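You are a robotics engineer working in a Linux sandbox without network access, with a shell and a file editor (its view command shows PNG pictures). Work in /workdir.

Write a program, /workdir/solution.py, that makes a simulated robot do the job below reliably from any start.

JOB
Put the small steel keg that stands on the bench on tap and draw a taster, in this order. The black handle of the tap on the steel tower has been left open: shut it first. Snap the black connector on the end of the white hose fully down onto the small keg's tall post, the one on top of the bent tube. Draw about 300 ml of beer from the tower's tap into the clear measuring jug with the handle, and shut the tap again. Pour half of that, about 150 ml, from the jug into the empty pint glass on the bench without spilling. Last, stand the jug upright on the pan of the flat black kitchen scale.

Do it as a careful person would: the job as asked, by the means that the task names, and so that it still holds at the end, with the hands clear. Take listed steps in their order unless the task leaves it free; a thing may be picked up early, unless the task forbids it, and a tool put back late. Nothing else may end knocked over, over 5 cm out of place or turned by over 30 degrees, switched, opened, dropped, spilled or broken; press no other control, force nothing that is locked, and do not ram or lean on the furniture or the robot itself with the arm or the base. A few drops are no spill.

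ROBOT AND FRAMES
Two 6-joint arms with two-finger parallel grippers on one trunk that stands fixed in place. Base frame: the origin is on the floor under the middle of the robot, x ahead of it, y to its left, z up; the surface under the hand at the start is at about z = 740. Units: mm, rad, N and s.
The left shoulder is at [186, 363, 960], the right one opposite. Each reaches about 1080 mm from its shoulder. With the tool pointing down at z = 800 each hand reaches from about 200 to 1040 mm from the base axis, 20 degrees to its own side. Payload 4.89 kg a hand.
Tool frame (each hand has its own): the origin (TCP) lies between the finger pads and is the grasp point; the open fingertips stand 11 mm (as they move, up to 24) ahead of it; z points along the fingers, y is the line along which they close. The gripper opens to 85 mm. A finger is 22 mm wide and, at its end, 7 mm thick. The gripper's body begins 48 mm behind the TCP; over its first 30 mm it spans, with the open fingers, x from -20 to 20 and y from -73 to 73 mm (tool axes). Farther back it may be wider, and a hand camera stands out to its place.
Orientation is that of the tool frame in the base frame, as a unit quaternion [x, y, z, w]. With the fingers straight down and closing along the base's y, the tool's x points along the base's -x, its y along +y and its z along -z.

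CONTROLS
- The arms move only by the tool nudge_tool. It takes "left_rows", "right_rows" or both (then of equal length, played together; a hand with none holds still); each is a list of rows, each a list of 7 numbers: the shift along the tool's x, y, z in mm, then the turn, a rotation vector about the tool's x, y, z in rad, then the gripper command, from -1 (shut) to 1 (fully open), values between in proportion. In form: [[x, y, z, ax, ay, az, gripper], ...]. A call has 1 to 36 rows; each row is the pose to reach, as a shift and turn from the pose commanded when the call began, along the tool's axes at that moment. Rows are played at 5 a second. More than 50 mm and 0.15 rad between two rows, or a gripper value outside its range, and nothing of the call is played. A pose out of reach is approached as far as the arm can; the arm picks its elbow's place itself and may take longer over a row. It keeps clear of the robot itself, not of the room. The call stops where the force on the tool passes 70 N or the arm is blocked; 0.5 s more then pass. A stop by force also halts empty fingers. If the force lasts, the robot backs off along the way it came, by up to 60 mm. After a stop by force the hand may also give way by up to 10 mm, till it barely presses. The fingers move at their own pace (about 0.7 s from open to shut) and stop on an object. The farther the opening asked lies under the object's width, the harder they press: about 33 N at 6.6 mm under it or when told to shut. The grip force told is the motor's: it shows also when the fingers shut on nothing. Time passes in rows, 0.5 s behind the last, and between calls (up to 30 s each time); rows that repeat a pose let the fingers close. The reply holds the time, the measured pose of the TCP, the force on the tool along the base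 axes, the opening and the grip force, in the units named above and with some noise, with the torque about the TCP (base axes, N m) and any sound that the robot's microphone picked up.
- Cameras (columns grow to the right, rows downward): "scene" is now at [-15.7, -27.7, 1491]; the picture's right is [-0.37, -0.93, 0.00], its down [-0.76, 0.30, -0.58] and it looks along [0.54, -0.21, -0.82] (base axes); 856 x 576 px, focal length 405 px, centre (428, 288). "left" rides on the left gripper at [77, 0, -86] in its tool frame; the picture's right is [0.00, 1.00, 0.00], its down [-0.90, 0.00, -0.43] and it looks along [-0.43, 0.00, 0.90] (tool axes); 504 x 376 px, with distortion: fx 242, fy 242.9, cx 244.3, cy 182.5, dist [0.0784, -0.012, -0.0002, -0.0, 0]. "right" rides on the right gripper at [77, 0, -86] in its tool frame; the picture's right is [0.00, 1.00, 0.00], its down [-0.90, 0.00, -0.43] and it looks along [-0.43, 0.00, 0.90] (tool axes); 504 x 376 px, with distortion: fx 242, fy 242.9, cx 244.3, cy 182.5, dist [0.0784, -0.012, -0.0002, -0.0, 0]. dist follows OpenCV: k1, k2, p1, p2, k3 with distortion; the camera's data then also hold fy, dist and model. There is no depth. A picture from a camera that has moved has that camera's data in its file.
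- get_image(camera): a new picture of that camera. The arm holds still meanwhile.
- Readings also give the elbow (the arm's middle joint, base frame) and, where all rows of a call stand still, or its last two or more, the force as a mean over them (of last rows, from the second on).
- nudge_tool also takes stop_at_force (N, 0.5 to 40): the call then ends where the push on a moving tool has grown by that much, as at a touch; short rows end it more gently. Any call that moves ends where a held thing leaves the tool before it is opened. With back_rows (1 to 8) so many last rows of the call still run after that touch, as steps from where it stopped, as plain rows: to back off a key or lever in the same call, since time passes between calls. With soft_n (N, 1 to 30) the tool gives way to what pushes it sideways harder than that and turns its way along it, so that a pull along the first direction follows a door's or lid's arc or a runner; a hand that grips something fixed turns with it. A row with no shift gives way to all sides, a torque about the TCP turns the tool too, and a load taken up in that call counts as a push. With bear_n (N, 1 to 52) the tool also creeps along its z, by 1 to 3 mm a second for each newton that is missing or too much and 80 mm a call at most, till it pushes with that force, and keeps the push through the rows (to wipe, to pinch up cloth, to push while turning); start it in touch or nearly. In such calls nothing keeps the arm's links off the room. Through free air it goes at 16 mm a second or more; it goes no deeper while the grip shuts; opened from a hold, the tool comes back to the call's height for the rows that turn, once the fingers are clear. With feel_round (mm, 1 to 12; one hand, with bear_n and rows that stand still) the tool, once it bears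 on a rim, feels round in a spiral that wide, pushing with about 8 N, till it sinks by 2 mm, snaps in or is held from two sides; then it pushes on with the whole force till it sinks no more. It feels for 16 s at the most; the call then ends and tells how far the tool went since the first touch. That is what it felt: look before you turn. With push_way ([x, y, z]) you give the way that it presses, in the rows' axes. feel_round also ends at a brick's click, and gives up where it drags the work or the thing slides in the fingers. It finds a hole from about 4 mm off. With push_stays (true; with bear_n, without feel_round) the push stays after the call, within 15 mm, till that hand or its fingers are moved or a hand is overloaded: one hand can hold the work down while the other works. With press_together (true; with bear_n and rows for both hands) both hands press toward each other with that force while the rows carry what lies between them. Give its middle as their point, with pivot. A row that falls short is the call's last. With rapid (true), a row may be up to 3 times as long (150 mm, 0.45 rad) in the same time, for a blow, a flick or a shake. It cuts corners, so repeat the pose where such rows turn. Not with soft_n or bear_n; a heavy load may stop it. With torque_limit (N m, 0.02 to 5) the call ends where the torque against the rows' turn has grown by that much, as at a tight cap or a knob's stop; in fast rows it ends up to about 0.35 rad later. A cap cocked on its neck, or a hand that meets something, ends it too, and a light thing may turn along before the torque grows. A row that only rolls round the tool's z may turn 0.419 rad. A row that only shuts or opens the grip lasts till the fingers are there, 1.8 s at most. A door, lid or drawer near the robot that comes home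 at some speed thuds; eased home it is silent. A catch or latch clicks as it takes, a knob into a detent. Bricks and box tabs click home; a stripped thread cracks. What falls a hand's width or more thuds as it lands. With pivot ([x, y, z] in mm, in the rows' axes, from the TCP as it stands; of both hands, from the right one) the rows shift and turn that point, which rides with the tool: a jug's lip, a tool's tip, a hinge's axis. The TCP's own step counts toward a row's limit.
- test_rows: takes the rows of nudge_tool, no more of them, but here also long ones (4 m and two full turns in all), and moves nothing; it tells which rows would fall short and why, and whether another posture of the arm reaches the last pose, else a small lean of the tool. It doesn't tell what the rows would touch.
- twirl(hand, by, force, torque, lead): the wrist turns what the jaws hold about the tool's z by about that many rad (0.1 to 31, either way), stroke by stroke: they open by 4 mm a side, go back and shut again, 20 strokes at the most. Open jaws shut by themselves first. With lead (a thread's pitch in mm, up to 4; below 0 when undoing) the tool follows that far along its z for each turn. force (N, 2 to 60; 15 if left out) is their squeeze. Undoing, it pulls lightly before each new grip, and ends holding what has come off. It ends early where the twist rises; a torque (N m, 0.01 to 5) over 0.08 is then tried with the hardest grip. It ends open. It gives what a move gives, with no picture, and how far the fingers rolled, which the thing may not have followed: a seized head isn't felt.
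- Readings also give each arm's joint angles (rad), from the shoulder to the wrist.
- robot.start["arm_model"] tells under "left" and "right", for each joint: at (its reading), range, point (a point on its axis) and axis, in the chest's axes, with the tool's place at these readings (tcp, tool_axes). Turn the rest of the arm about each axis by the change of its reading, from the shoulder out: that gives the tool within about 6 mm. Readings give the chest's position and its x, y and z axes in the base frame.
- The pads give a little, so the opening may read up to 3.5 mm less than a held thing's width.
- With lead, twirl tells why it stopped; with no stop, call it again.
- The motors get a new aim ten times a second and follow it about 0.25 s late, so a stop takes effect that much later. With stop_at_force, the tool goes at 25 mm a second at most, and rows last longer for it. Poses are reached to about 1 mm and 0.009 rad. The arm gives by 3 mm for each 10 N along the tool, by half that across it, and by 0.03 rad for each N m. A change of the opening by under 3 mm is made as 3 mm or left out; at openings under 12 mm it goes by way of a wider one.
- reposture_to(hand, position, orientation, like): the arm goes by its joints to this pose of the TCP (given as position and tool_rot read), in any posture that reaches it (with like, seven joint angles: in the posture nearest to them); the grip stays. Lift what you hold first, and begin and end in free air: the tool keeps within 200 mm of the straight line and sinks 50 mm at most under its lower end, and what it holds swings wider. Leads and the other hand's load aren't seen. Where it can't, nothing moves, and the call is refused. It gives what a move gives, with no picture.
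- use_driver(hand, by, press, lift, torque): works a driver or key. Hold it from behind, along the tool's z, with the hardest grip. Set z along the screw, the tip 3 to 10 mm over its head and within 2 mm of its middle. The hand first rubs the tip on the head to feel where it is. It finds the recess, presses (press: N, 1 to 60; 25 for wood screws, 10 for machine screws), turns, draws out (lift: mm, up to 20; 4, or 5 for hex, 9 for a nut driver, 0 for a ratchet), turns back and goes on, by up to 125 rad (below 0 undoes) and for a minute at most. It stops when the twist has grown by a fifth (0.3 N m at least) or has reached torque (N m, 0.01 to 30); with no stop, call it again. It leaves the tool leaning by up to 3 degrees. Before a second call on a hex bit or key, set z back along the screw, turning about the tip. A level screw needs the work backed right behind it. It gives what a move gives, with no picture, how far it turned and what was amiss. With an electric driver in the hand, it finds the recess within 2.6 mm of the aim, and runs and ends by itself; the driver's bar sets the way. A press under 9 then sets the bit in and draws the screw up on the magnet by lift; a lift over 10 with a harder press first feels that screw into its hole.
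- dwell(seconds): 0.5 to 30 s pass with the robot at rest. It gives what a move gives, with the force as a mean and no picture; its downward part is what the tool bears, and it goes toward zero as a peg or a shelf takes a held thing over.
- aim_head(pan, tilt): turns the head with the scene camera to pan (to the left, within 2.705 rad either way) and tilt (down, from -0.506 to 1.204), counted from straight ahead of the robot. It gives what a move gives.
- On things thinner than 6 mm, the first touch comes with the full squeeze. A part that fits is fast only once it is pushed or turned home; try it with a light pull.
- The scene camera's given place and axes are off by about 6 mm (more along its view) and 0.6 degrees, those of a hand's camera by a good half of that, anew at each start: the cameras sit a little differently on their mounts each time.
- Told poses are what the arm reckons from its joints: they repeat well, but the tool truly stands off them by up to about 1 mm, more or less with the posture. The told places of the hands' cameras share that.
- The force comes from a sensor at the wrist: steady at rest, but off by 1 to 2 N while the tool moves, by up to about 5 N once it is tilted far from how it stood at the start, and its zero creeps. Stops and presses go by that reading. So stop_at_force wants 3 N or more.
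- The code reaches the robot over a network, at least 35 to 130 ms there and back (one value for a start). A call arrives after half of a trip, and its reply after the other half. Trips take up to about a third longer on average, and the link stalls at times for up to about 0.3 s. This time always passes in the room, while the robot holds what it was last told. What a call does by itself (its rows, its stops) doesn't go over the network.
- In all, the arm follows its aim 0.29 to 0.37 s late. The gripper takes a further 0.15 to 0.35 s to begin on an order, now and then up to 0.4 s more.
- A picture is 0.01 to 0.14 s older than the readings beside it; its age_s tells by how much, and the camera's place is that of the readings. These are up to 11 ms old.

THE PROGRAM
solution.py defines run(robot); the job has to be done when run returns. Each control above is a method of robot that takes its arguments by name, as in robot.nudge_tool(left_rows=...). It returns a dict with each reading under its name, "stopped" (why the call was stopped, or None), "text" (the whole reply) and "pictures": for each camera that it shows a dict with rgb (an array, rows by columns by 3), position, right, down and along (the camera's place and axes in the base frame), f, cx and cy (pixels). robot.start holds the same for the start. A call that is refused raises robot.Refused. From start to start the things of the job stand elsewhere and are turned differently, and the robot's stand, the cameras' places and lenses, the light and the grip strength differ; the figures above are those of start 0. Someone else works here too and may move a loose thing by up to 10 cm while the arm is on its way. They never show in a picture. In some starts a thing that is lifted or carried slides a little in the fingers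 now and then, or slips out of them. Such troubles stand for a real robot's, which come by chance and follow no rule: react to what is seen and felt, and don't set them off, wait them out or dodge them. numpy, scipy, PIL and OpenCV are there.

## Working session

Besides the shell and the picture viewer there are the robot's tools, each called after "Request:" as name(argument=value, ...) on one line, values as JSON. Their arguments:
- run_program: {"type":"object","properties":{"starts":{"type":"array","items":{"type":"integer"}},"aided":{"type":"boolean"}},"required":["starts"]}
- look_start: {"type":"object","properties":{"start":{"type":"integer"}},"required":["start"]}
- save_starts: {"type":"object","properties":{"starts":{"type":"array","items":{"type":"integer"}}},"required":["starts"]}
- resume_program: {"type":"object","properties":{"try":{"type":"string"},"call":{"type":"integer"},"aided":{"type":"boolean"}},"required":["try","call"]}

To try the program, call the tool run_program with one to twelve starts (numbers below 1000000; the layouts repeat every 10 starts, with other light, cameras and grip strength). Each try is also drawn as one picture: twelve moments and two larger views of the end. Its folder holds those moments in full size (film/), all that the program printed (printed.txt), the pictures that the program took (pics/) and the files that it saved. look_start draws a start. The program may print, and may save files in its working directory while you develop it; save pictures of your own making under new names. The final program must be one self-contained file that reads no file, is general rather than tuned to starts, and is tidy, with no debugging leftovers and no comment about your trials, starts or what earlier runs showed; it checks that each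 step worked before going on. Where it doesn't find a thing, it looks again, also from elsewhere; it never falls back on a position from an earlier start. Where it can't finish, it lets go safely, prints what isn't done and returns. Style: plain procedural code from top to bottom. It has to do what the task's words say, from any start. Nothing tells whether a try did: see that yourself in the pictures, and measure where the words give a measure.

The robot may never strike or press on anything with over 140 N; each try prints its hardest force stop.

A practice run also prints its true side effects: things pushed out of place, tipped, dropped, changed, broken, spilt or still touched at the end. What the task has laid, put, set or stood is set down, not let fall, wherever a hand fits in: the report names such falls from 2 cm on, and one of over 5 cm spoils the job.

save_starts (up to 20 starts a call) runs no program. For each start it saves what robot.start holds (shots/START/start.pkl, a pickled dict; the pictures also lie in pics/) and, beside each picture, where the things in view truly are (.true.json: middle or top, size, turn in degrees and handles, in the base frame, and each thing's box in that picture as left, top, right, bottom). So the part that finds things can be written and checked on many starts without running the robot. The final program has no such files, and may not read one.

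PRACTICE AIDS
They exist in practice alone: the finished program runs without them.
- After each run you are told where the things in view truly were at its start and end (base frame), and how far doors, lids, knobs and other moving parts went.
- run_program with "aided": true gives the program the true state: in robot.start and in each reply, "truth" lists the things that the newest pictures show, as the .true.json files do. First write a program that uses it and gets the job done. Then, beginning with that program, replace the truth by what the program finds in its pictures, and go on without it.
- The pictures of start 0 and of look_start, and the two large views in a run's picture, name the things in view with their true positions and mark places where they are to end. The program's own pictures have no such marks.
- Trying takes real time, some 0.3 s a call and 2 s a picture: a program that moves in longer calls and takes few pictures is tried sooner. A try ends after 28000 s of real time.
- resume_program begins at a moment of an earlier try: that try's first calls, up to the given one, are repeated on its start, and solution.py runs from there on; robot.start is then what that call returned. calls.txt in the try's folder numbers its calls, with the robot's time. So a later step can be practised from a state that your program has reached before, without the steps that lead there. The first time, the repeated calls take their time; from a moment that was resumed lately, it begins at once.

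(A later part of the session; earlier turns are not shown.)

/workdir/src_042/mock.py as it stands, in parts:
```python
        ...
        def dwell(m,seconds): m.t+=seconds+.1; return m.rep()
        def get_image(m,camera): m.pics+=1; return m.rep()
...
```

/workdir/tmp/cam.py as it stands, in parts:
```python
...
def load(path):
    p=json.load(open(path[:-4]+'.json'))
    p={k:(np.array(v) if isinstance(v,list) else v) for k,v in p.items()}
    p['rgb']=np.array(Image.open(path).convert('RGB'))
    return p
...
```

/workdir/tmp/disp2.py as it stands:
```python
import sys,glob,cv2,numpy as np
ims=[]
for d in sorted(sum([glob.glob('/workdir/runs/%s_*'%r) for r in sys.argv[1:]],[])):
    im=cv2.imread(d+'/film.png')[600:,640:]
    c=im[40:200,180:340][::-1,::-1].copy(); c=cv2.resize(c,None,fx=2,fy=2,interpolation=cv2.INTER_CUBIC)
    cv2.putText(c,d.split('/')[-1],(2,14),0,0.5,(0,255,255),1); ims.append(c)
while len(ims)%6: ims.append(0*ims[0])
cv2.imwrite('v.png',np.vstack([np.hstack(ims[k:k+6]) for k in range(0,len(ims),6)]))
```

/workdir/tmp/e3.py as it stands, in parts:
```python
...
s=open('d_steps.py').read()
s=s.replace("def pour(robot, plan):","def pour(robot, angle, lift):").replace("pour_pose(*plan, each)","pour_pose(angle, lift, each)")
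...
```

View /workdir/tmp/v.png

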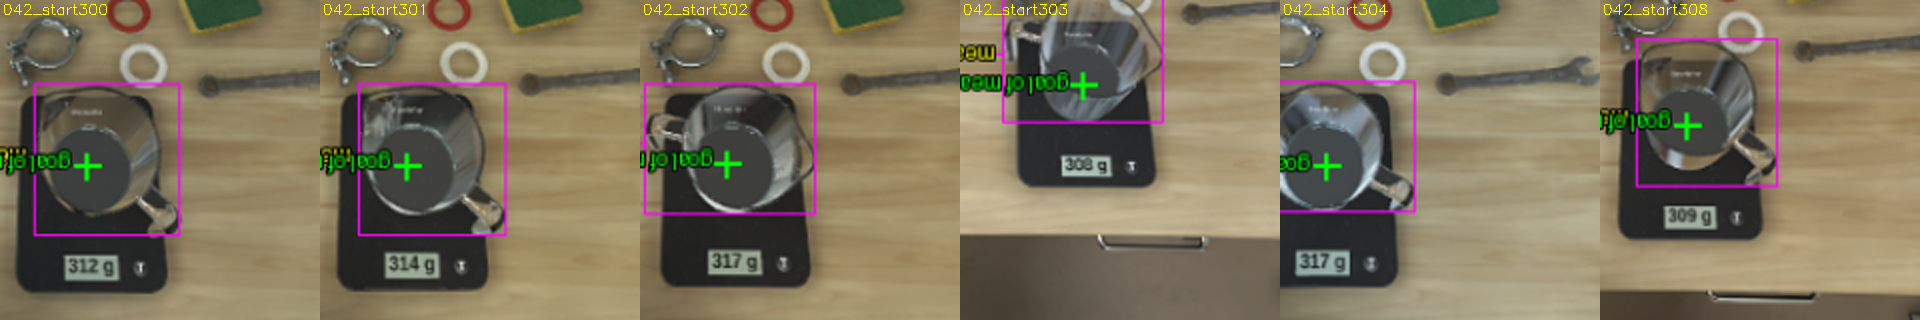

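View /workdir/runs/042_start308/film.png

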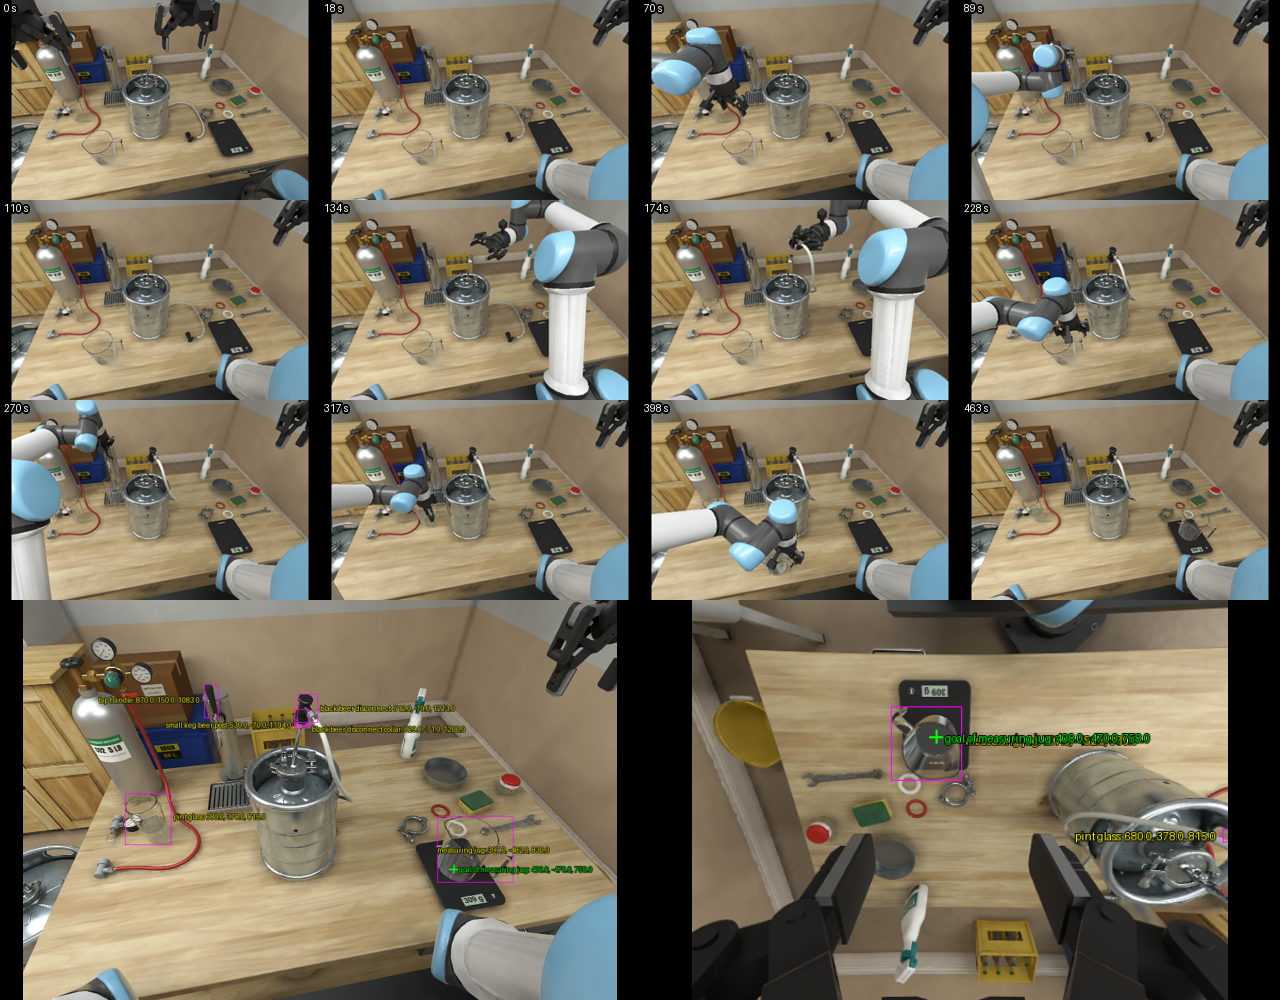

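Request:
run_program(starts=[305,306,307,309,318,313])

```text
start 305: the program ran to its end; ended at 665 s after 356 calls; force stops 0; side effects: none; picture: runs/043_start305/film.png
truly, at the start (base frame, mm): tap handle middle [838.0, 200.0, 1074.0], turned to 32.0 degrees (shut 0.0, open 32.0); small keg beer post middle [530.0, -20.0, 1194.0], turned to 0.0 degrees (shut 0.0, open 180.0); measuring jug middle [323.0, 135.0, 812.0], turned 150.0 degrees; pint glass middle [586.0, 205.0, 815.0], turned 1.0 degrees; kitchen scale pan top [408.0, -420.0, 758.0], turned -90.0 degrees; small keg clamp swing bolt middle [557.0, -41.0, 1057.0], turned to 0.1 degrees (shut 0.0, open 95.0); small keg clamp middle [542.0, 5.0, 1057.0], turned -98.0 degrees; small keg gas post middle [566.0, 19.0, 1081.0], turned to 0.0 degrees (shut 0.0, open 180.0); small keg clamp wing nut middle [588.0, -46.0, 1057.0], turned to 4.8 degrees (shut 0.0, open 2520.0); small keg clamp jaw middle [580.0, 2.0, 1057.0], turned to -0.2 degrees (shut 0.0, open 115.0); small keg cap middle [558.0, 5.0, 983.0], turned 0.0 degrees
truly, at the end (base frame, mm): tap handle middle [870.0, 200.0, 1083.0], turned to 0.0 degrees (shut 0.0, open 32.0); small keg beer post middle [530.0, -20.0, 1194.0], turned to 0.0 degrees (shut 0.0, open 180.0); measuring jug middle [410.0, -406.0, 830.0], turned 76.0 degrees; pint glass middle [586.0, 205.0, 815.0], turned 1.0 degrees; kitchen scale pan top [408.0, -420.0, 758.0], turned -90.0 degrees
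truly, parts that move: tap handle turns from 0 (shut) to 32 (open) degrees: 32 at the start, -0 to 32 on the way, 0 at the end; small keg beer post turns from 0 (shut) to 180 (open) degrees: 0 at the start, 0 to 0 on the way, 0 at the end; small keg clamp swing bolt turns from 0 (shut) to 95 (open) degrees: 0.1 at the start, 0.1 to 0.2 on the way, 0.2 at the end; small keg gas post turns from 0 (shut) to 180 (open) degrees: 0 at the start, 0 to 0 on the way, 0 at the end; small keg clamp wing nut turns from 0 (shut) to 2520 (open) degrees: 4.8 at the start, 4.8 to 5.8 on the way, 5.8 at the end; small keg clamp jaw turns from 0 (shut) to 115 (open) degrees: -0.2 at the start, -0.2 to -0.2 on the way, -0.2 at the end; regulator knob turns from 0 (shut) to 300 (open) degrees: 0 at the start, 0 to 0 on the way, 0 at the end; black beer disconnect collar slides from 0 (shut) to 4 (open) mm: -0 at the start, -0 to -0 on the way, -0 at the end

start 306: the program ran to its end; ended at 627 s after 368 calls; force stops 0; side effects: spilled 56 ml or g; something was spilt; picture: runs/043_start306/film.png
truly, at the start (base frame, mm): tap handle middle [788.0, 150.0, 1074.0], turned to 32.0 degrees (shut 0.0, open 32.0); small keg beer post middle [480.0, -70.0, 1194.0], turned to 0.0 degrees (shut 0.0, open 180.0); measuring jug middle [271.0, 222.0, 812.0], turned -61.0 degrees; pint glass middle [619.0, 170.0, 815.0], turned -136.0 degrees; kitchen scale pan top [358.0, -470.0, 758.0], turned -90.0 degrees; small keg gas post middle [516.0, -32.0, 1081.0], turned to 0.0 degrees (shut 0.0, open 180.0); small keg clamp swing bolt middle [507.0, -91.0, 1057.0], turned to 0.1 degrees (shut 0.0, open 95.0); small keg clamp middle [492.0, -45.0, 1057.0], turned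 -98.0 degrees; small keg clamp wing nut middle [538.0, -96.0, 1057.0], turned to 4.8 degrees (shut 0.0, open 2520.0); small keg clamp jaw middle [530.0, -48.0, 1057.0], turned to -0.2 degrees (shut 0.0, open 115.0); small keg cap middle [508.0, -45.0, 983.0], turned 0.0 degrees
truly, at the end (base frame, mm): tap handle middle [820.0, 150.0, 1083.0], turned to 0.0 degrees (shut 0.0, open 32.0); small keg beer post middle [480.0, -70.0, 1194.0], turned to 0.0 degrees (shut 0.0, open 180.0); measuring jug middle [359.0, -456.0, 830.0], turned 74.0 degrees; pint glass middle [619.0, 170.0, 815.0], turned -136.0 degrees; kitchen scale pan top [358.0, -470.0, 758.0], turned -90.0 degrees; black beer disconnect middle [464.0, -83.0, 1213.0], turned -143.0 degrees; black beer disconnect collar middle [479.0, -71.0, 1200.0], slid to -0.0 (shut 0.0, open 4.0)
truly, parts that move: tap handle turns from 0 (shut) to 32 (open) degrees: 32 at the start, -0 to 32 on the way, 0 at the end; small keg beer post turns from 0 (shut) to 180 (open) degrees: 0 at the start, 0 to 0 on the way, 0 at the end; small keg gas post turns from 0 (shut) to 180 (open) degrees: 0 at the start, 0 to 0 on the way, 0 at the end; small keg clamp swing bolt turns from 0 (shut) to 95 (open) degrees: 0.1 at the start, 0.1 to 0.2 on the way, 0.2 at the end; small keg clamp wing nut turns from 0 (shut) to 2520 (open) degrees: 4.8 at the start, 4.8 to 5.2 on the way, 5.2 at the end; small keg clamp jaw turns from 0 (shut) to 115 (open) degrees: -0.2 at the start, -0.2 to -0.2 on the way, -0.2 at the end; regulator knob turns from 0 (shut) to 300 (open) degrees: 0 at the start, 0 to 0 on the way, 0 at the end; gas bottle valve turns from 0 (shut) to 270 (open) degrees: 0 at the start, 0 to 0 on the way, 0 at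 the end

start 307: the program ran to its end; ended at 480 s after 281 calls; force stops 0; side effects: none; picture: runs/043_start307/film.png
truly, at the start (base frame, mm): tap handle middle [838.0, 150.0, 1074.0], turned to 32.0 degrees (shut 0.0, open 32.0); small keg beer post middle [530.0, -70.0, 1194.0], turned to 0.0 degrees (shut 0.0, open 180.0); measuring jug middle [302.0, 342.0, 812.0], turned 78.0 degrees; pint glass middle [522.0, 216.0, 815.0], turned 162.0 degrees; kitchen scale pan top [408.0, -470.0, 758.0], turned -90.0 degrees; small keg gas post middle [566.0, -32.0, 1081.0], turned to 0.0 degrees (shut 0.0, open 180.0); small keg clamp middle [542.0, -45.0, 1057.0], turned -98.0 degrees; small keg clamp swing bolt middle [557.0, -91.0, 1057.0], turned to 0.1 degrees (shut 0.0, open 95.0); small keg clamp wing nut middle [588.0, -96.0, 1057.0], turned to 4.8 degrees (shut 0.0, open 2520.0); small keg clamp jaw middle [580.0, -48.0, 1057.0], turned to -0.2 degrees (shut 0.0, open 115.0); small keg cap middle [558.0, -45.0, 983.0], turned 0.0 degrees
truly, at the end (base frame, mm): tap handle middle [870.0, 150.0, 1083.0], turned to 0.0 degrees (shut 0.0, open 32.0); small keg beer post middle [530.0, -70.0, 1194.0], turned to 0.0 degrees (shut 0.0, open 180.0); measuring jug middle [410.0, -456.0, 830.0], turned 75.0 degrees; pint glass middle [522.0, 216.0, 815.0], turned 162.0 degrees; kitchen scale pan top [408.0, -470.0, 758.0], turned -90.0 degrees; black beer disconnect middle [512.0, -80.0, 1213.0], turned -155.0 degrees; black beer disconnect collar middle [529.0, -71.0, 1200.0], slid to -0.0 (shut 0.0, open 4.0)
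truly, parts that move: tap handle turns from 0 (shut) to 32 (open) degrees: 32 at the start, 0 to 32 on the way, 0 at the end; small keg beer post turns from 0 (shut) to 180 (open) degrees: 0 at the start, 0 to 0 on the way, 0 at the end; small keg gas post turns from 0 (shut) to 180 (open) degrees: 0 at the start, 0 to 0 on the way, 0 at the end; small keg clamp swing bolt turns from 0 (shut) to 95 (open) degrees: 0.1 at the start, 0.1 to 0.2 on the way, 0.2 at the end; small keg clamp wing nut turns from 0 (shut) to 2520 (open) degrees: 4.8 at the start, 4.8 to 5.1 on the way, 5.1 at the end; small keg clamp jaw turns from 0 (shut) to 115 (open) degrees: -0.2 at the start, -0.2 to -0.2 on the way, -0.2 at the end; regulator knob turns from 0 (shut) to 300 (open) degrees: 0 at the start, 0 to 0 on the way, 0 at the end; grey gas disconnect collar slides from 0 (shut) to 4 (open) mm: -0 at the start, -0 to -0 on the way, -0 at the end

start 309: the program ran to its end; ended at 484 s after 280 calls; force stops 0; side effects: none; picture: runs/043_start309/film.png
truly, at the start (base frame, mm): tap handle middle [788.0, 150.0, 1074.0], turned to 32.0 degrees (shut 0.0, open 32.0); small keg beer post middle [480.0, -70.0, 1194.0], turned to 0.0 degrees (shut 0.0, open 180.0); measuring jug middle [301.0, 327.0, 812.0], turned 11.0 degrees; pint glass middle [440.0, 464.0, 815.0], turned -6.0 degrees; kitchen scale pan top [358.0, -470.0, 758.0], turned -90.0 degrees; small keg gas post middle [516.0, -32.0, 1081.0], turned to 0.0 degrees (shut 0.0, open 180.0); small keg clamp swing bolt middle [507.0, -91.0, 1057.0], turned to 0.1 degrees (shut 0.0, open 95.0); small keg clamp middle [492.0, -45.0, 1057.0], turned -98.0 degrees; small keg clamp wing nut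 middle [538.0, -96.0, 1057.0], turned to 4.8 degrees (shut 0.0, open 2520.0); small keg clamp jaw middle [530.0, -48.0, 1057.0], turned to -0.2 degrees (shut 0.0, open 115.0); small keg cap middle [508.0, -45.0, 983.0], turned 0.0 degrees
truly, at the end (base frame, mm): tap handle middle [820.0, 150.0, 1083.0], turned to 0.0 degrees (shut 0.0, open 32.0); small keg beer post middle [480.0, -70.0, 1194.0], turned to 0.0 degrees (shut 0.0, open 180.0); measuring jug middle [347.0, -484.0, 830.0], turned -135.0 degrees; pint glass middle [440.0, 464.0, 815.0], turned -6.0 degrees; kitchen scale pan top [358.0, -470.0, 758.0], turned -90.0 degrees; black beer disconnect middle [465.0, -84.0, 1213.0], turned -137.0 degrees; black beer disconnect collar middle [479.0, -71.0, 1200.0], slid to -0.0 (shut 0.0, open 4.0)
truly, parts that move: tap handle turns from 0 (shut) to 32 (open) degrees: 32 at the start, 0 to 32 on the way, 0 at the end; small keg beer post turns from 0 (shut) to 180 (open) degrees: 0 at the start, 0 to 0 on the way, 0 at the end; small keg gas post turns from 0 (shut) to 180 (open) degrees: 0 at the start, 0 to 0 on the way, 0 at the end; small keg clamp swing bolt turns from 0 (shut) to 95 (open) degrees: 0.1 at the start, 0.1 to 0.2 on the way, 0.2 at the end; small keg clamp wing nut turns from 0 (shut) to 2520 (open) degrees: 4.8 at the start, 4.8 to 5.2 on the way, 5.2 at the end; small keg clamp jaw turns from 0 (shut) to 115 (open) degrees: -0.2 at the start, -0.2 to -0.2 on the way, -0.2 at the end; gas bottle valve turns from 0 (shut) to 270 (open) degrees: 0 at the start, 0 to 0 on the way, 0 at the end; regulator knob turns from 0 (shut) to 300 (open) degrees: 0 at the start, 0 to 0 on the way, 0 at the end

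start 318: the program ran to its end; ended at 463 s after 267 calls; force stops 0; side effects: none; picture: runs/043_start318/film.png
truly, at the start (base frame, mm): tap handle middle [838.0, 150.0, 1074.0], turned to 32.0 degrees (shut 0.0, open 32.0); small keg beer post middle [530.0, -70.0, 1194.0], turned to 0.0 degrees (shut 0.0, open 180.0); measuring jug middle [400.0, 184.0, 812.0], turned -90.0 degrees; pint glass middle [680.0, 378.0, 815.0], turned -13.0 degrees; kitchen scale pan top [408.0, -470.0, 758.0], turned -90.0 degrees; small keg gas post middle [566.0, -31.0, 1081.0], turned to 0.0 degrees (shut 0.0, open 180.0); small keg clamp middle [542.0, -45.0, 1057.0], turned -98.0 degrees; small keg clamp swing bolt middle [557.0, -91.0, 1057.0], turned to 0.1 degrees (shut 0.0, open 95.0); small keg clamp wing nut middle [588.0, -96.0, 1057.0], turned to 4.8 degrees (shut 0.0, open 2520.0); small keg clamp jaw middle [580.0, -48.0, 1057.0], turned to -0.2 degrees (shut 0.0, open 115.0); small keg cap middle [558.0, -45.0, 983.0], turned 0.0 degrees
truly, at the end (base frame, mm): tap handle middle [870.0, 150.0, 1083.0], turned to 0.1 degrees (shut 0.0, open 32.0); small keg beer post middle [530.0, -70.0, 1194.0], turned to 0.0 degrees (shut 0.0, open 180.0); measuring jug middle [398.0, -482.0, 830.0], turned -134.0 degrees; pint glass middle [680.0, 378.0, 815.0], turned -13.0 degrees; kitchen scale pan top [408.0, -470.0, 758.0], turned -90.0 degrees; black beer disconnect middle [512.0, -79.0, 1213.0], turned -159.0 degrees; black beer disconnect collar middle [529.0, -71.0, 1200.0], slid to -0.0 (shut 0.0, open 4.0)
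truly, parts that move: tap handle turns from 0 (shut) to 32 (open) degrees: 32 at the start, 0 to 32 on the way, 0.1 at the end; small keg beer post turns from 0 (shut) to 180 (open) degrees: 0 at the start, 0 to 0 on the way, 0 at the end; small keg gas post turns from 0 (shut) to 180 (open) degrees: 0 at the start, 0 to 0 on the way, 0 at the end; small keg clamp swing bolt turns from 0 (shut) to 95 (open) degrees: 0.1 at the start, 0.1 to 0.2 on the way, 0.2 at the end; small keg clamp wing nut turns from 0 (shut) to 2520 (open) degrees: 4.8 at the start, 4.8 to 5.4 on the way, 5.4 at the end; small keg clamp jaw turns from 0 (shut) to 115 (open) degrees: -0.2 at the start, -0.2 to -0.2 on the way, -0.2 at the end; regulator knob turns from 0 (shut) to 300 (open) degrees: 0 at the start, 0 to 0 on the way, 0 at the end; gas shut-off lever turns from 0 (shut) to 90 (open) degrees: 0 at the start, 0 to 0 on the way, 0 at the end

start 313: the program ran to its end; ended at 601 s after 344 calls; force stops 0; side effects: none; picture: runs/043_start313/film.png
truly, at the start (base frame, mm): tap handle middle [888.0, 100.0, 1074.0], turned to 32.0 degrees (shut 0.0, open 32.0); small keg beer post middle [580.0, -120.0, 1194.0], turned to 0.0 degrees (shut 0.0, open 180.0); measuring jug middle [363.0, 298.0, 812.0], turned 36.0 degrees; pint glass middle [709.0, 122.0, 815.0], turned -29.0 degrees; kitchen scale pan top [458.0, -520.0, 758.0], turned -90.0 degrees; small keg clamp middle [592.0, -95.0, 1057.0], turned -98.0 degrees; small keg gas post middle [616.0, -82.0, 1081.0], turned to 0.0 degrees (shut 0.0, open 180.0); small keg clamp swing bolt middle [607.0, -141.0, 1057.0], turned to 0.1 degrees (shut 0.0, open 95.0); small keg clamp wing nut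 middle [638.0, -146.0, 1057.0], turned to 4.8 degrees (shut 0.0, open 2520.0); small keg clamp jaw middle [630.0, -98.0, 1057.0], turned to -0.2 degrees (shut 0.0, open 115.0); small keg cap middle [608.0, -95.0, 983.0], turned 0.0 degrees
truly, at the end (base frame, mm): tap handle middle [920.0, 100.0, 1083.0], turned to 0.0 degrees (shut 0.0, open 32.0); small keg beer post middle [580.0, -120.0, 1194.0], turned to 0.0 degrees (shut 0.0, open 180.0); measuring jug middle [462.0, -505.0, 830.0], turned 77.0 degrees; pint glass middle [709.0, 122.0, 815.0], turned -29.0 degrees; kitchen scale pan top [458.0, -520.0, 758.0], turned -90.0 degrees; black beer disconnect middle [561.0, -127.0, 1213.0], turned -170.0 degrees; black beer disconnect collar middle [579.0, -121.0, 1200.0], slid to -0.0 (shut 0.0, open 4.0)
truly, parts that move: tap handle turns from 0 (shut) to 32 (open) degrees: 32 at the start, 0 to 32 on the way, 0 at the end; small keg beer post turns from 0 (shut) to 180 (open) degrees: 0 at the start, 0 to 0 on the way, 0 at the end; small keg gas post turns from 0 (shut) to 180 (open) degrees: 0 at the start, 0 to 0 on the way, 0 at the end; small keg clamp swing bolt turns from 0 (shut) to 95 (open) degrees: 0.1 at the start, 0.1 to 0.2 on the way, 0.2 at the end; small keg clamp wing nut turns from 0 (shut) to 2520 (open) degrees: 4.8 at the start, 4.8 to 5.2 on the way, 5.2 at the end; small keg clamp jaw turns from 0 (shut) to 115 (open) degrees: -0.2 at the start, -0.2 to -0.2 on the way, -0.2 at the end; grey gas disconnect collar slides from 0 (shut) to 4 (open) mm: -0 at the start, -0 to -0 on the way, -0 at the end; gas bottle valve turns from 0 (shut) to 270 (open) degrees: 0 at the start, 0 to 0 on the way, 0 at the end
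```

```bash
cd /workdir/tmp; cat ../runs/043_*/printed.txt; python3 disp2.py 043; cp v.png v2.png; cut -c1-150 ../runs/043_start306/calls.txt | sed -n '1,3p'; ls ../runs/043_start306 ../runs/043_start306/pics | tr '\n' ' ' | sed 's/[0-9]*_[a-z]*.json//g'
```

```text
1 2.8 s nudge_tool
2 5.8 s nudge_tool
3 7.2 s nudge_tool
../runs/043_start306: calls.txt film film.png pics printed.txt solution.py  ../runs/043_start306/pics:  000_left.png  000_right.png  000_scene.png  007_left.png  011_left.png  014_left.png  018_left.png  024_right.png  028_right.png  031_right.png  035_right.png  040_left.png  044_left.png  047_left.png  051_left.png  054_left.png  058_left.png  061_left.png  065_left.png  068_left.png  072_left.png  076_left.png  080_left.png  083_left.png  087_left.png  090_left.png  094_left.png  097_left.png  111_left.png  117_right.png  120_right.png  125_right.png  128_right.png  131_right.png  138_right.png  142_right.png  150_right.png  153_right.png  155_right.png  157_right.png  166_right.png  171_left.png  174_left.png  178_left.png  185_left.png  189_left.png  191_left.png  193_left.png  195_left.png  197_left.png  199_left.png  201_left.png  203_left.png  211_left.png  215_left.png  225_left.png  229_left.png  232_left.png  237_left.png  244_left.png  247_left.png  249_left.png  251_left.png  253_left.png  261_left.png  264_left.png  268_left.png  275_left.png  278_left.png  288_left.png  291_left.png  294_left.png  298_left.png  305_left.png  308_left.png  310_left.png  317_left.png  320_left.png  325_left.png  331_left.png  334_left.png  336_left.png  339_left.png  341_left.png  343_left.png  346_left.png  348_left.png  350_left.png  352_left.png  357_left.png  359_left.png  361_left.png  371_right.png  374_right.png  379_right.png  385_right.png  388_right.png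  390_right.png  392_right.png  394_right.png  396_right.png  398_right.png  400_right.png  408_right.png 
```

View /workdir/tmp/v2.png

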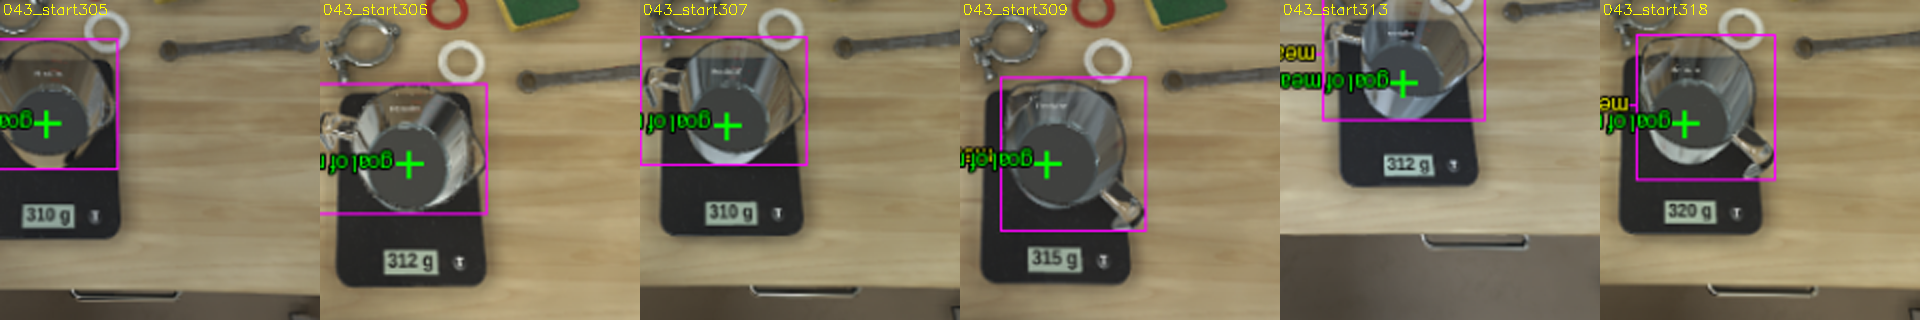

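View /workdir/runs/043_start306/film.png

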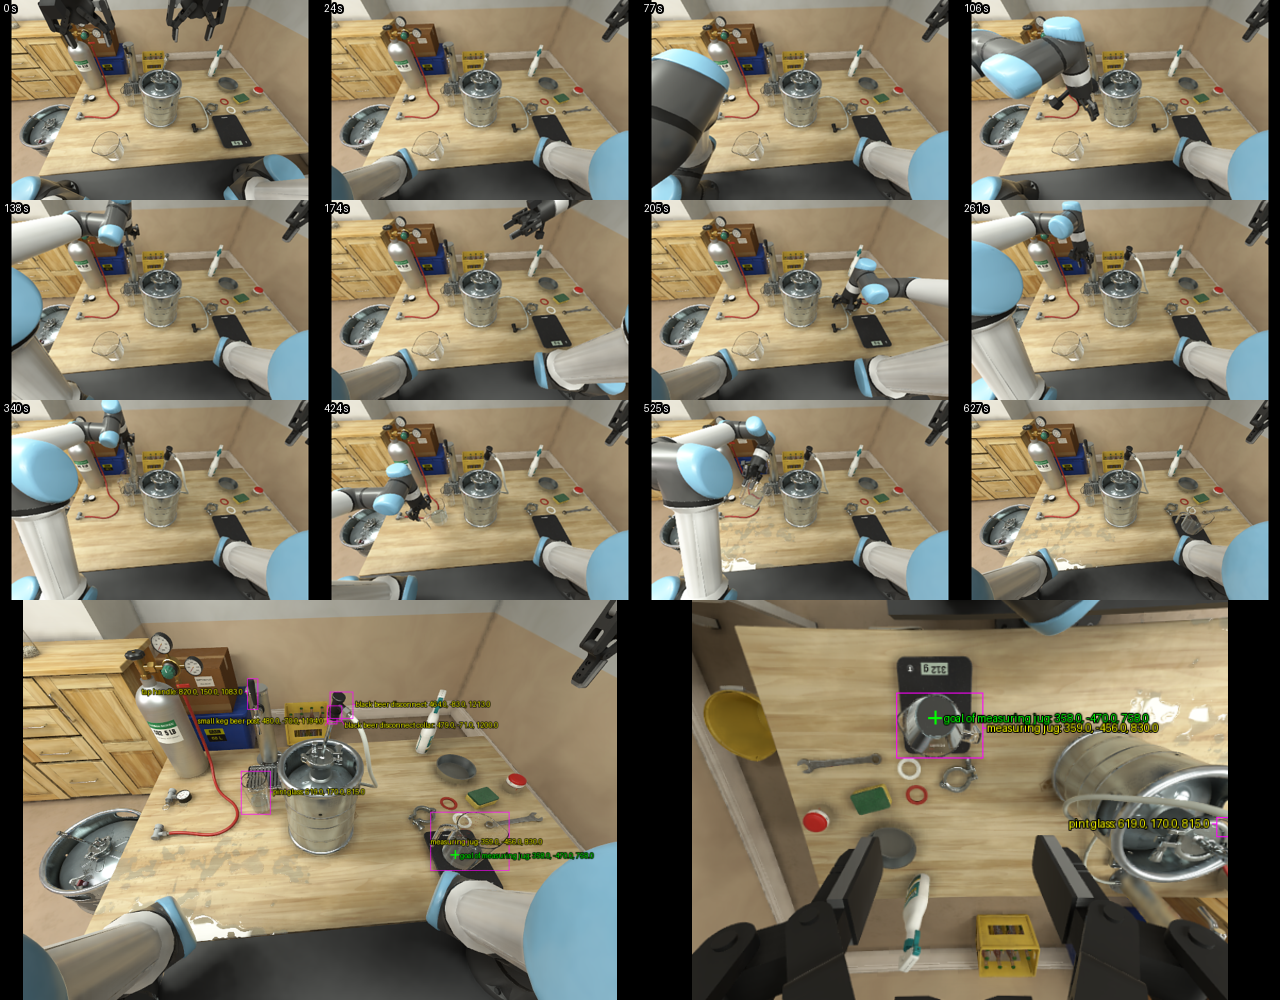

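View /workdir/runs/043_start305/film.png

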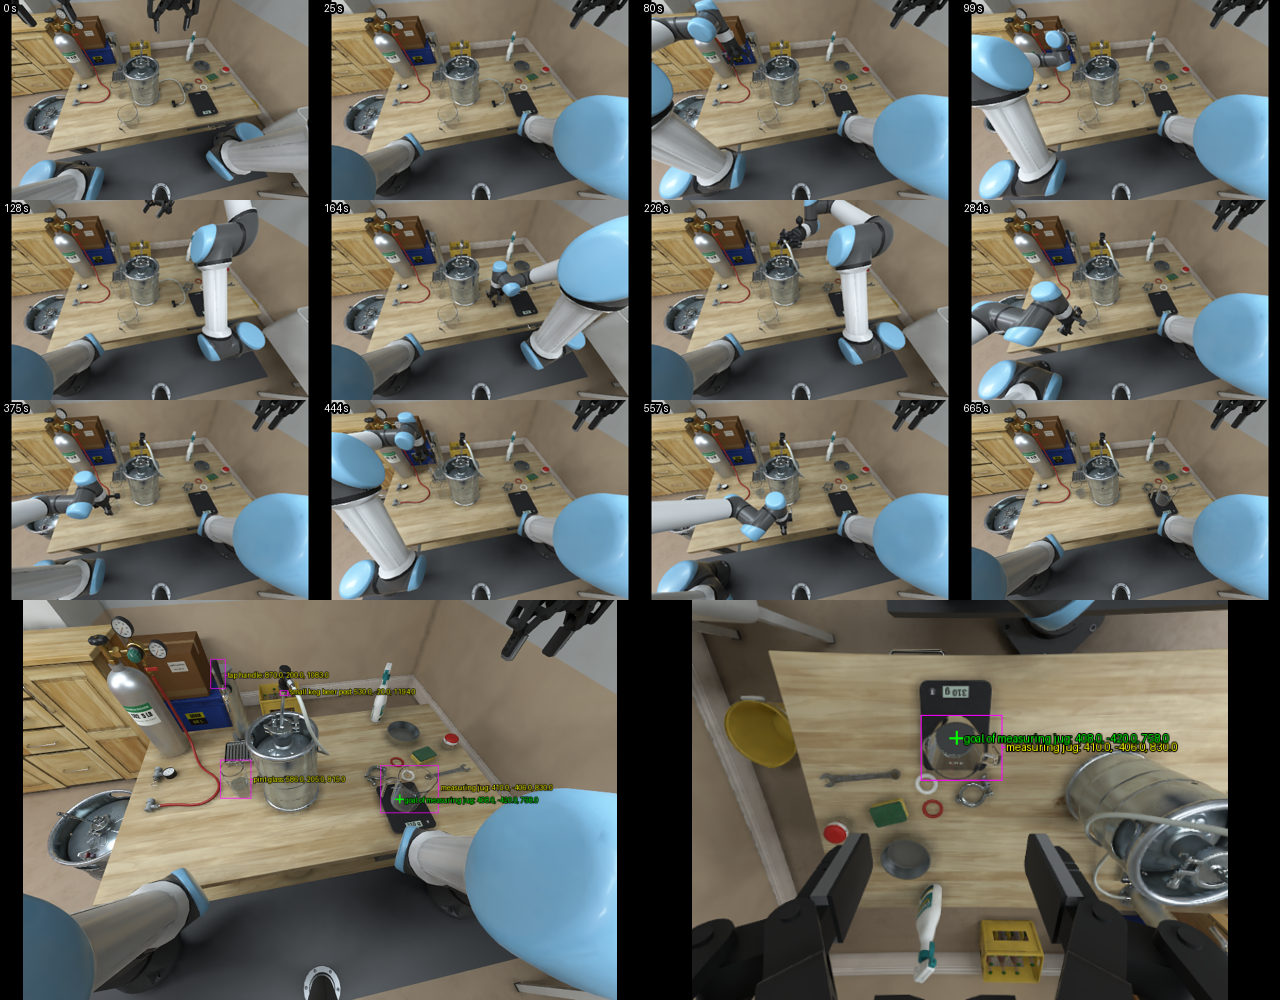

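```bash
cd /workdir/tmp; sed -n '225,325p' ../runs/043_start306/calls.txt | awk '{printf "%s:%s:%s ",$1,$2,substr($4,1,3)}'; cat > sh.py <<'EOF'
import sys,glob,cv2,json,numpy as np
d,a,b=sys.argv[1],int(sys.argv[2]),int(sys.argv[3]); n=int(sys.argv[4]) if len(sys.argv)>4 else 4
ims=[]
for f in sorted(glob.glob('/workdir/runs/%s/pics/*.png'%d)):
    k=int(f.split('/')[-1][:3])
    if a<=k<=b:
        im=cv2.imread(f); j=json.load(open(f[:-3]+'json')); cv2.putText(im,'%d %s'%(k,np.round(j['position']).astype(int)),(2,16),0,0.55,(0,255,255),2); ims.append(im)
while len(ims)%n: ims.append(0*ims[0])
cv2.imwrite('v.png',np.vstack([np.hstack(ims[k:k+n]) for k in range(0,len(ims),n)]))
EOF
python3 sh.py 043_start306 244 317
```

```text
225:408.6:nud 226:409.6:dwe 227:409.7:get 228:411.7:nud 229:412.7:dwe 230:412.8:get 231:418.7:nud 232:419.7:nud 233:420.8:dwe 234:420.9:get 235:422.2:nud 236:423.8:dwe 237:427.0:nud 238:429.1:nud 239:430.5:nud 240:430.5:get 241:432.2:dwe 242:433.9:nud 243:434.0:get 244:435.6:dwe 245:437.8:nud 246:438.4:nud 247:439.9:dwe 248:442.2:nud 249:443.6:nud 250:447.8:nud 251:448.9:dwe 252:449.0:get 253:451.2:nud 254:452.2:dwe 255:452.3:get 256:454.4:nud 257:455.4:dwe 258:455.5:get 259:459.8:nud 260:460.9:nud 261:461.9:dwe 262:462.0:get 263:463.3:nud 264:464.9:dwe 265:468.1:nud 266:470.2:nud 267:471.4:nud 268:471.5:get 269:473.1:dwe 270:475.8:nud 271:475.9:get 272:478.1:nud 273:478.2:get 274:479.7:nud 275:481.8:nud 276:483.6:nud 277:485.1:nud 278:488.1:nud 279:489.2:dwe 280:489.2:get 281:491.9:nud 282:492.9:dwe 283:493.0:get 284:497.1:nud 285:498.2:nud 286:499.2:dwe 287:499.3:get 288:500.6:nud 289:502.2:dwe 290:505.4:nud 291:507.5:nud 292:508.8:nud 293:508.8:get 294:510.4:dwe 295:513.2:nud 296:513.2:get 297:515.5:nud 298:515.5:get 299:517.1:dwe 300:519.0:nud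 301:519.0:get 302:520.9:nud 303:521.0:get 304:522.9:nud 305:523.0:get 306:524.9:nud 307:525.0:get 308:526.9:nud 309:527.0:get 310:528.9:nud 311:529.0:get 312:530.9:nud 313:531.0:get 314:539.5:dwe 315:543.8:nud 316:545.4:dwe 317:547.5:nud 318:547.6:get 319:549.7:nud 320:549.8:get 321:551.9:nud 322:552.0:get 323:553.5:nud 324:555.5:nud 325:557.4:nud 
```

View /workdir/tmp/v.png

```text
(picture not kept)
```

```bash
cd /workdir; cat > solution.py <<'EOF'
import cv2, numpy as np
def run(robot):
    print(robot.start['text'])
    for cam in ('left', 'scene'):
        r = robot.get_image(camera=cam)
        cv2.imwrite('x_%s.png' % cam, r['pictures'][cam]['rgb'][..., ::-1])
    print(robot.dwell(seconds=1.0)['text'])
    r = robot.get_image(camera='left')
    cv2.imwrite('x_left2.png', r['pictures']['left']['rgb'][..., ::-1])
EOF
```

```text
(no output)
```

Request:
resume_program(try="043_start306", call=245)

```text
start 306: the program ran to its end; ended at 440 s after 4 calls; force stops 0; side effects: spilled 57 ml or g; something was spilt; picture: runs/044_start306/film.png
truly, at the start (base frame, mm): tap handle middle [788.0, 150.0, 1074.0], turned to 32.0 degrees (shut 0.0, open 32.0); small keg beer post middle [480.0, -70.0, 1194.0], turned to 0.0 degrees (shut 0.0, open 180.0); measuring jug middle [271.0, 222.0, 812.0], turned -61.0 degrees; pint glass middle [619.0, 170.0, 815.0], turned -136.0 degrees; kitchen scale pan top [358.0, -470.0, 758.0], turned -90.0 degrees; small keg gas post middle [516.0, -32.0, 1081.0], turned to 0.0 degrees (shut 0.0, open 180.0); small keg clamp swing bolt middle [507.0, -91.0, 1057.0], turned to 0.1 degrees (shut 0.0, open 95.0); small keg clamp middle [492.0, -45.0, 1057.0], turned -98.0 degrees; small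 keg clamp wing nut middle [538.0, -96.0, 1057.0], turned to 4.8 degrees (shut 0.0, open 2520.0); small keg clamp jaw middle [530.0, -48.0, 1057.0], turned to -0.2 degrees (shut 0.0, open 115.0); small keg cap middle [508.0, -45.0, 983.0], turned 0.0 degrees
truly, at the end (base frame, mm): tap handle middle [820.0, 150.0, 1083.0], turned to 0.0 degrees (shut 0.0, open 32.0); small keg beer post middle [480.0, -70.0, 1194.0], turned to 0.0 degrees (shut 0.0, open 180.0); measuring jug middle [440.0, 338.0, 816.0], turned -147.0 degrees; pint glass middle [619.0, 170.0, 815.0], turned -136.0 degrees; kitchen scale pan top [358.0, -470.0, 758.0], turned -90.0 degrees; red gas hose middle [700.0, 354.0, 813.0]; small keg clamp middle [492.0, -45.0, 1057.0], turned -98.0 degrees; small keg cap middle [508.0, -45.0, 983.0], turned 0.0 degrees; small keg gas post middle [516.0, -32.0, 1081.0], turned to 0.0 degrees (shut 0.0, open 180.0); small keg middle [509.0, -45.0, 898.0], turned 0.0 degrees; grey gas disconnect middle [530.0, 502.0, 753.0], turned -88.0 degrees; small keg clamp jaw middle [530.0, -48.0, 1057.0], turned to -0.2 degrees (shut 0.0, open 115.0); grey gas disconnect collar middle [546.0, 517.0, 753.0], slid to -0.0 (shut 0.0, open 4.0); small keg clamp swing bolt middle [507.0, -91.0, 1057.0], turned to 0.2 degrees (shut 0.0, open 95.0); bleeder pull ring middle [641.0, 520.0, 753.0], slid to -0.0 (shut 0.0, open 5.0); bleeder valve middle [691.0, 488.0, 753.0], turned -90.0 degrees
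truly, parts that move: tap handle turns from 0 (shut) to 32 (open) degrees: 32 at the start, -0 to 32 on the way, 0 at the end; small keg beer post turns from 0 (shut) to 180 (open) degrees: 0 at the start, 0 to 0 on the way, 0 at the end; small keg gas post turns from 0 (shut) to 180 (open) degrees: 0 at the start, 0 to 0 on the way, 0 at the end; small keg clamp swing bolt turns from 0 (shut) to 95 (open) degrees: 0.1 at the start, 0.1 to 0.2 on the way, 0.2 at the end; small keg clamp wing nut turns from 0 (shut) to 2520 (open) degrees: 4.8 at the start, 4.8 to 5.2 on the way, 5.2 at the end; small keg clamp jaw turns from 0 (shut) to 115 (open) degrees: -0.2 at the start, -0.2 to -0.2 on the way, -0.2 at the end; regulator knob turns from 0 (shut) to 300 (open) degrees: 0 at the start, 0 to 0 on the way, 0 at the end; gas bottle valve turns from 0 (shut) to 270 (open) degrees: 0 at the start, 0 to 0 on the way, 0 at the end
time_s: 437.8
left_position: [456.3, 265.2, 959.8]
left_tool_rot: [0.847, 0.49, -0.101, -0.179]
left_contact_force: [0.6, -0.1, -0.6]
left_moment: [0.02, 0.14, 0.06]
left_width: 32.8
left_grip_force: 1.7
left_joint angles: [0.143, 0.129, 0.0, 1.869, 1.613, 1.724, -1.922]
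left_elbow: [113.1, 405.0, 1381.0]
right_position: [325.8, -428.4, 1329.2]
right_tool_rot: [0.009, 1.0, 0.004, -0.003]
right_contact_force: [0.0, -0.1, -0.2]
right_moment: [0.02, 0.03, 0.0]
right_width: 55.4
right_grip_force: 0.1
right_joint angles: [-0.564, -0.454, 0.0, 1.398, 0.935, 1.567, -0.546]
right_elbow: [-94.1, -313.9, 1342.0]
left joints allow a turn about the tool's z of: [1.047, -4.887]
chest position: [-0.1, -0.1, 960.0]
chest axes: [[1.0, 0.0, 0.0], [0.0, 1.0, 0.0001], [0.0, -0.0001, 1.0]]
head pan, tilt: [-0.075, 0.867]
stopped in row 6 (left hand): the held thing left the tool; the commanded pose is now the measured one
time_s: 439.5
left_position: [456.2, 265.2, 959.6]
left_tool_rot: [0.847, 0.49, -0.102, -0.179]
left_contact_force: [0.9, 0.2, -0.7]
left_mean force: [0.79, 0.24, -0.46]
left_moment: [0.0, 0.18, 0.07]
left_width: 0.0
left_grip_force: 27.3
left_joint angles: [0.143, 0.131, 0.0, 1.869, 1.611, 1.724, -1.922]
left_elbow: [114.0, 405.2, 1381.1]
right_position: [325.8, -428.3, 1329.2]
right_tool_rot: [0.009, 1.0, 0.004, -0.003]
right_contact_force: [-0.4, 0.2, -0.3]
right_mean force: [-0.09, 0.1, -0.28]
right_moment: [-0.03, -0.01, 0.0]
right_width: 55.4
right_grip_force: 0.1
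right_joint angles: [-0.564, -0.454, 0.0, 1.398, 0.935, 1.567, -0.546]
right_elbow: [-94.1, -313.9, 1342.0]
chest position: [-0.1, 0.0, 960.0]
chest axes: [[1.0, 0.0, 0.0], [0.0, 1.0, 0.0], [0.0, 0.0, 1.0]]
head pan, tilt: [-0.075, 0.867]
```

```bash
cd /workdir; cp tmp/final_042.py solution.py; python3 -c "
import cv2,numpy as np
d='runs/044_start306/'
a,b,c=[cv2.imread(d+'x_%s.png'%n) for n in ('left','left2','scene')]
cv2.imwrite('tmp/v.png',np.hstack([np.vstack([a,b]),cv2.resize(c,(1118,752))]))"
```

```text
(no output)
```

View /workdir/tmp/v.png

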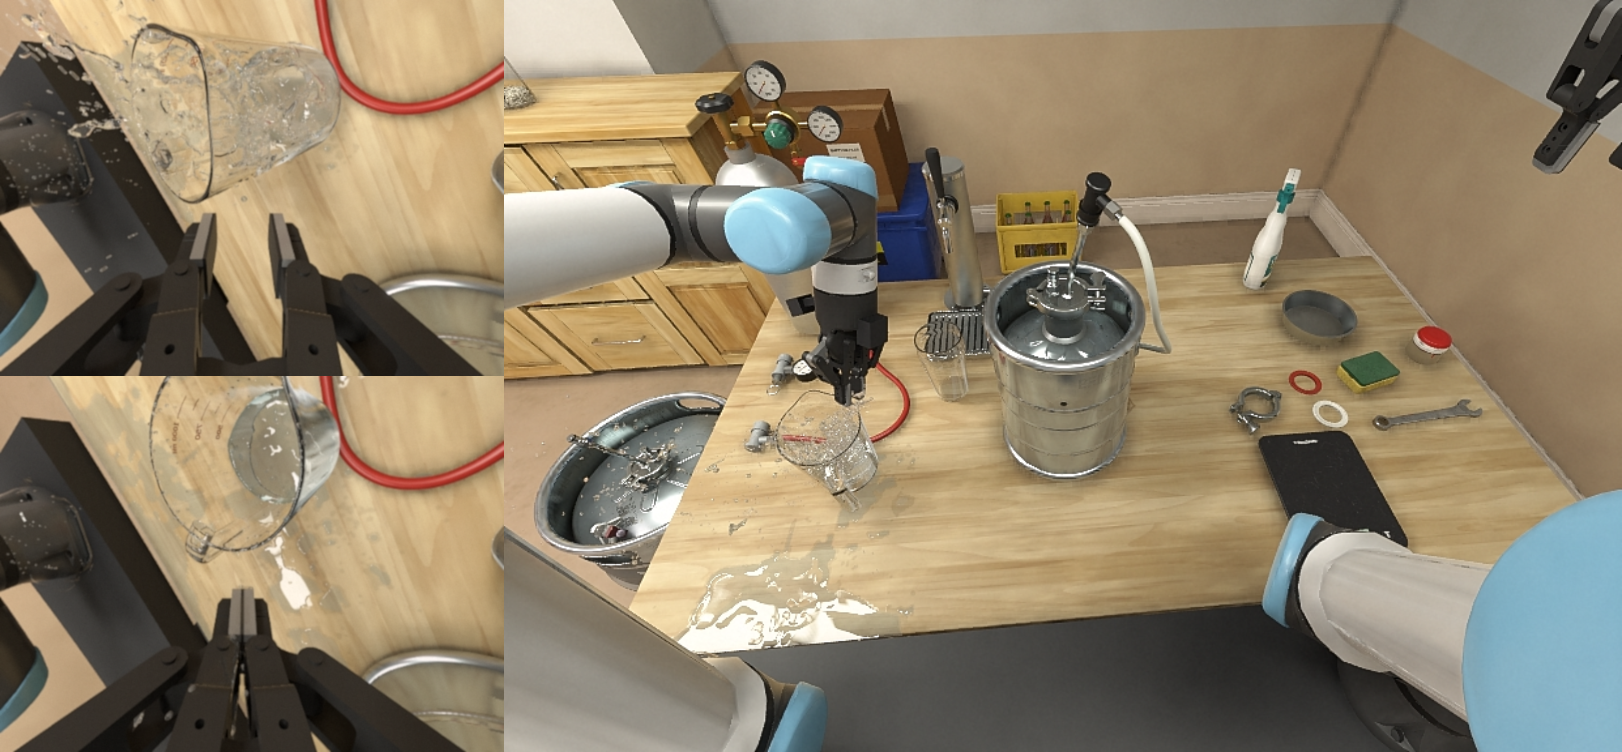

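```bash
cd /workdir/tmp; for s in 042_start30{0,1,2,3,4,8} 043_start3{05,06,07,09,13,18}; do python3 - $s <<'EOF'
import sys,glob,json,numpy as np
fs=sorted(glob.glob('/workdir/runs/%s/pics/*.json'%sys.argv[1]))[3:]
o=''
for f in fs:
    j=json.load(open(f)); z=j['position'][2]; c='H' if z>1250 else 'm' if z>1060 else 'n' if z>1000 else '.'
    o+=c if 'left' in f else {'H':'R','m':'r','n':'q','.':','}[c]
print(sys.argv[1],o)
EOF
done; python3 sh.py 043_start305 140 262 6; python3 -c "
import cv2; im=cv2.imread('v.png'); print(im.shape); cv2.imwrite('v.png',cv2.resize(im,None,fx=0.6,fy=0.6,interpolation=cv2.INTER_AREA))"
```

```text
042_start300 HHHHRRRRmmmmmRRRRR,,,,RRRrmmn...........nmmmmn.......mmn..nmmmmmm...rrq,,,,,,,,r
042_start301 HHHHRRRRmmmmmRRRRR,,,,RRRmmn........nmmmmn.......mmn..nmmmmmm....rrq,,,,,,,,r
042_start302 HHHHRRRRmmmmmRRRRR,,,,RRRRmmn......nmmmmn......mmn..nmmmmmm....rrq,,,,,,,,r
042_start303 HHHHRRRRmmmmmmmmmmmmmmmmmmmmmmRRRRR,,,,RRRRmmn........nmmmmn....mmn..nmmmmmm....rrq,,,,,,,,r
042_start304 HHHHRRRRmmmmmRRRRR,,,,RRRRmmn........nmmmmn.......mmn..nmmmmmm...rrq,,,,,,,r
042_start308 HHHHRRRRmmmmmRRRRR,,,,RRrmmn......nmmmmn....mmn..nmmmmmm....rrq,,,,,,,r
043_start305 HHHHRRRRmmmmmRRRRR,,,,RRRRmmn..mn..........mn.......nmmmmn.......mmn..nmmmmmm..rrq,,,rrq,,,,,,,r
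043_start306 HHHHRRRRmmmmmmmmmmmmmmmmmmRRRRR,,,,RRRmmn.........nmmmmn.....mmn..mmmn...mmn...nmmmmmm...rrq,,,,,,,,r
043_start307 HHHHRRRRmmmmmRRRRR,,,,RRRmmnmmn.......nmmmmn......mmn..nmmmmmm...rrq,,,,,,,,r
043_start309 HHHHRRRRmmmmmRRRRR,,,,RRRmmn........nmmmmn........mmn..nmmmmmm....rrq,,,,,,,,r
043_start313 HHHHRRRRmmmmmmmmmmmmmmmmmmmmRRRRR,,,,RRRmmn........nmmmmn..mn....mmn..nmmmmmm....rrq,,,,,,,,r
043_start318 HHHHRRRRmmmmmRRRRR,,,,RRRmmn......nmmmmn....mmn..nmmmmmm....rrq,,,,,,,,r
(1880, 3024, 3)
```

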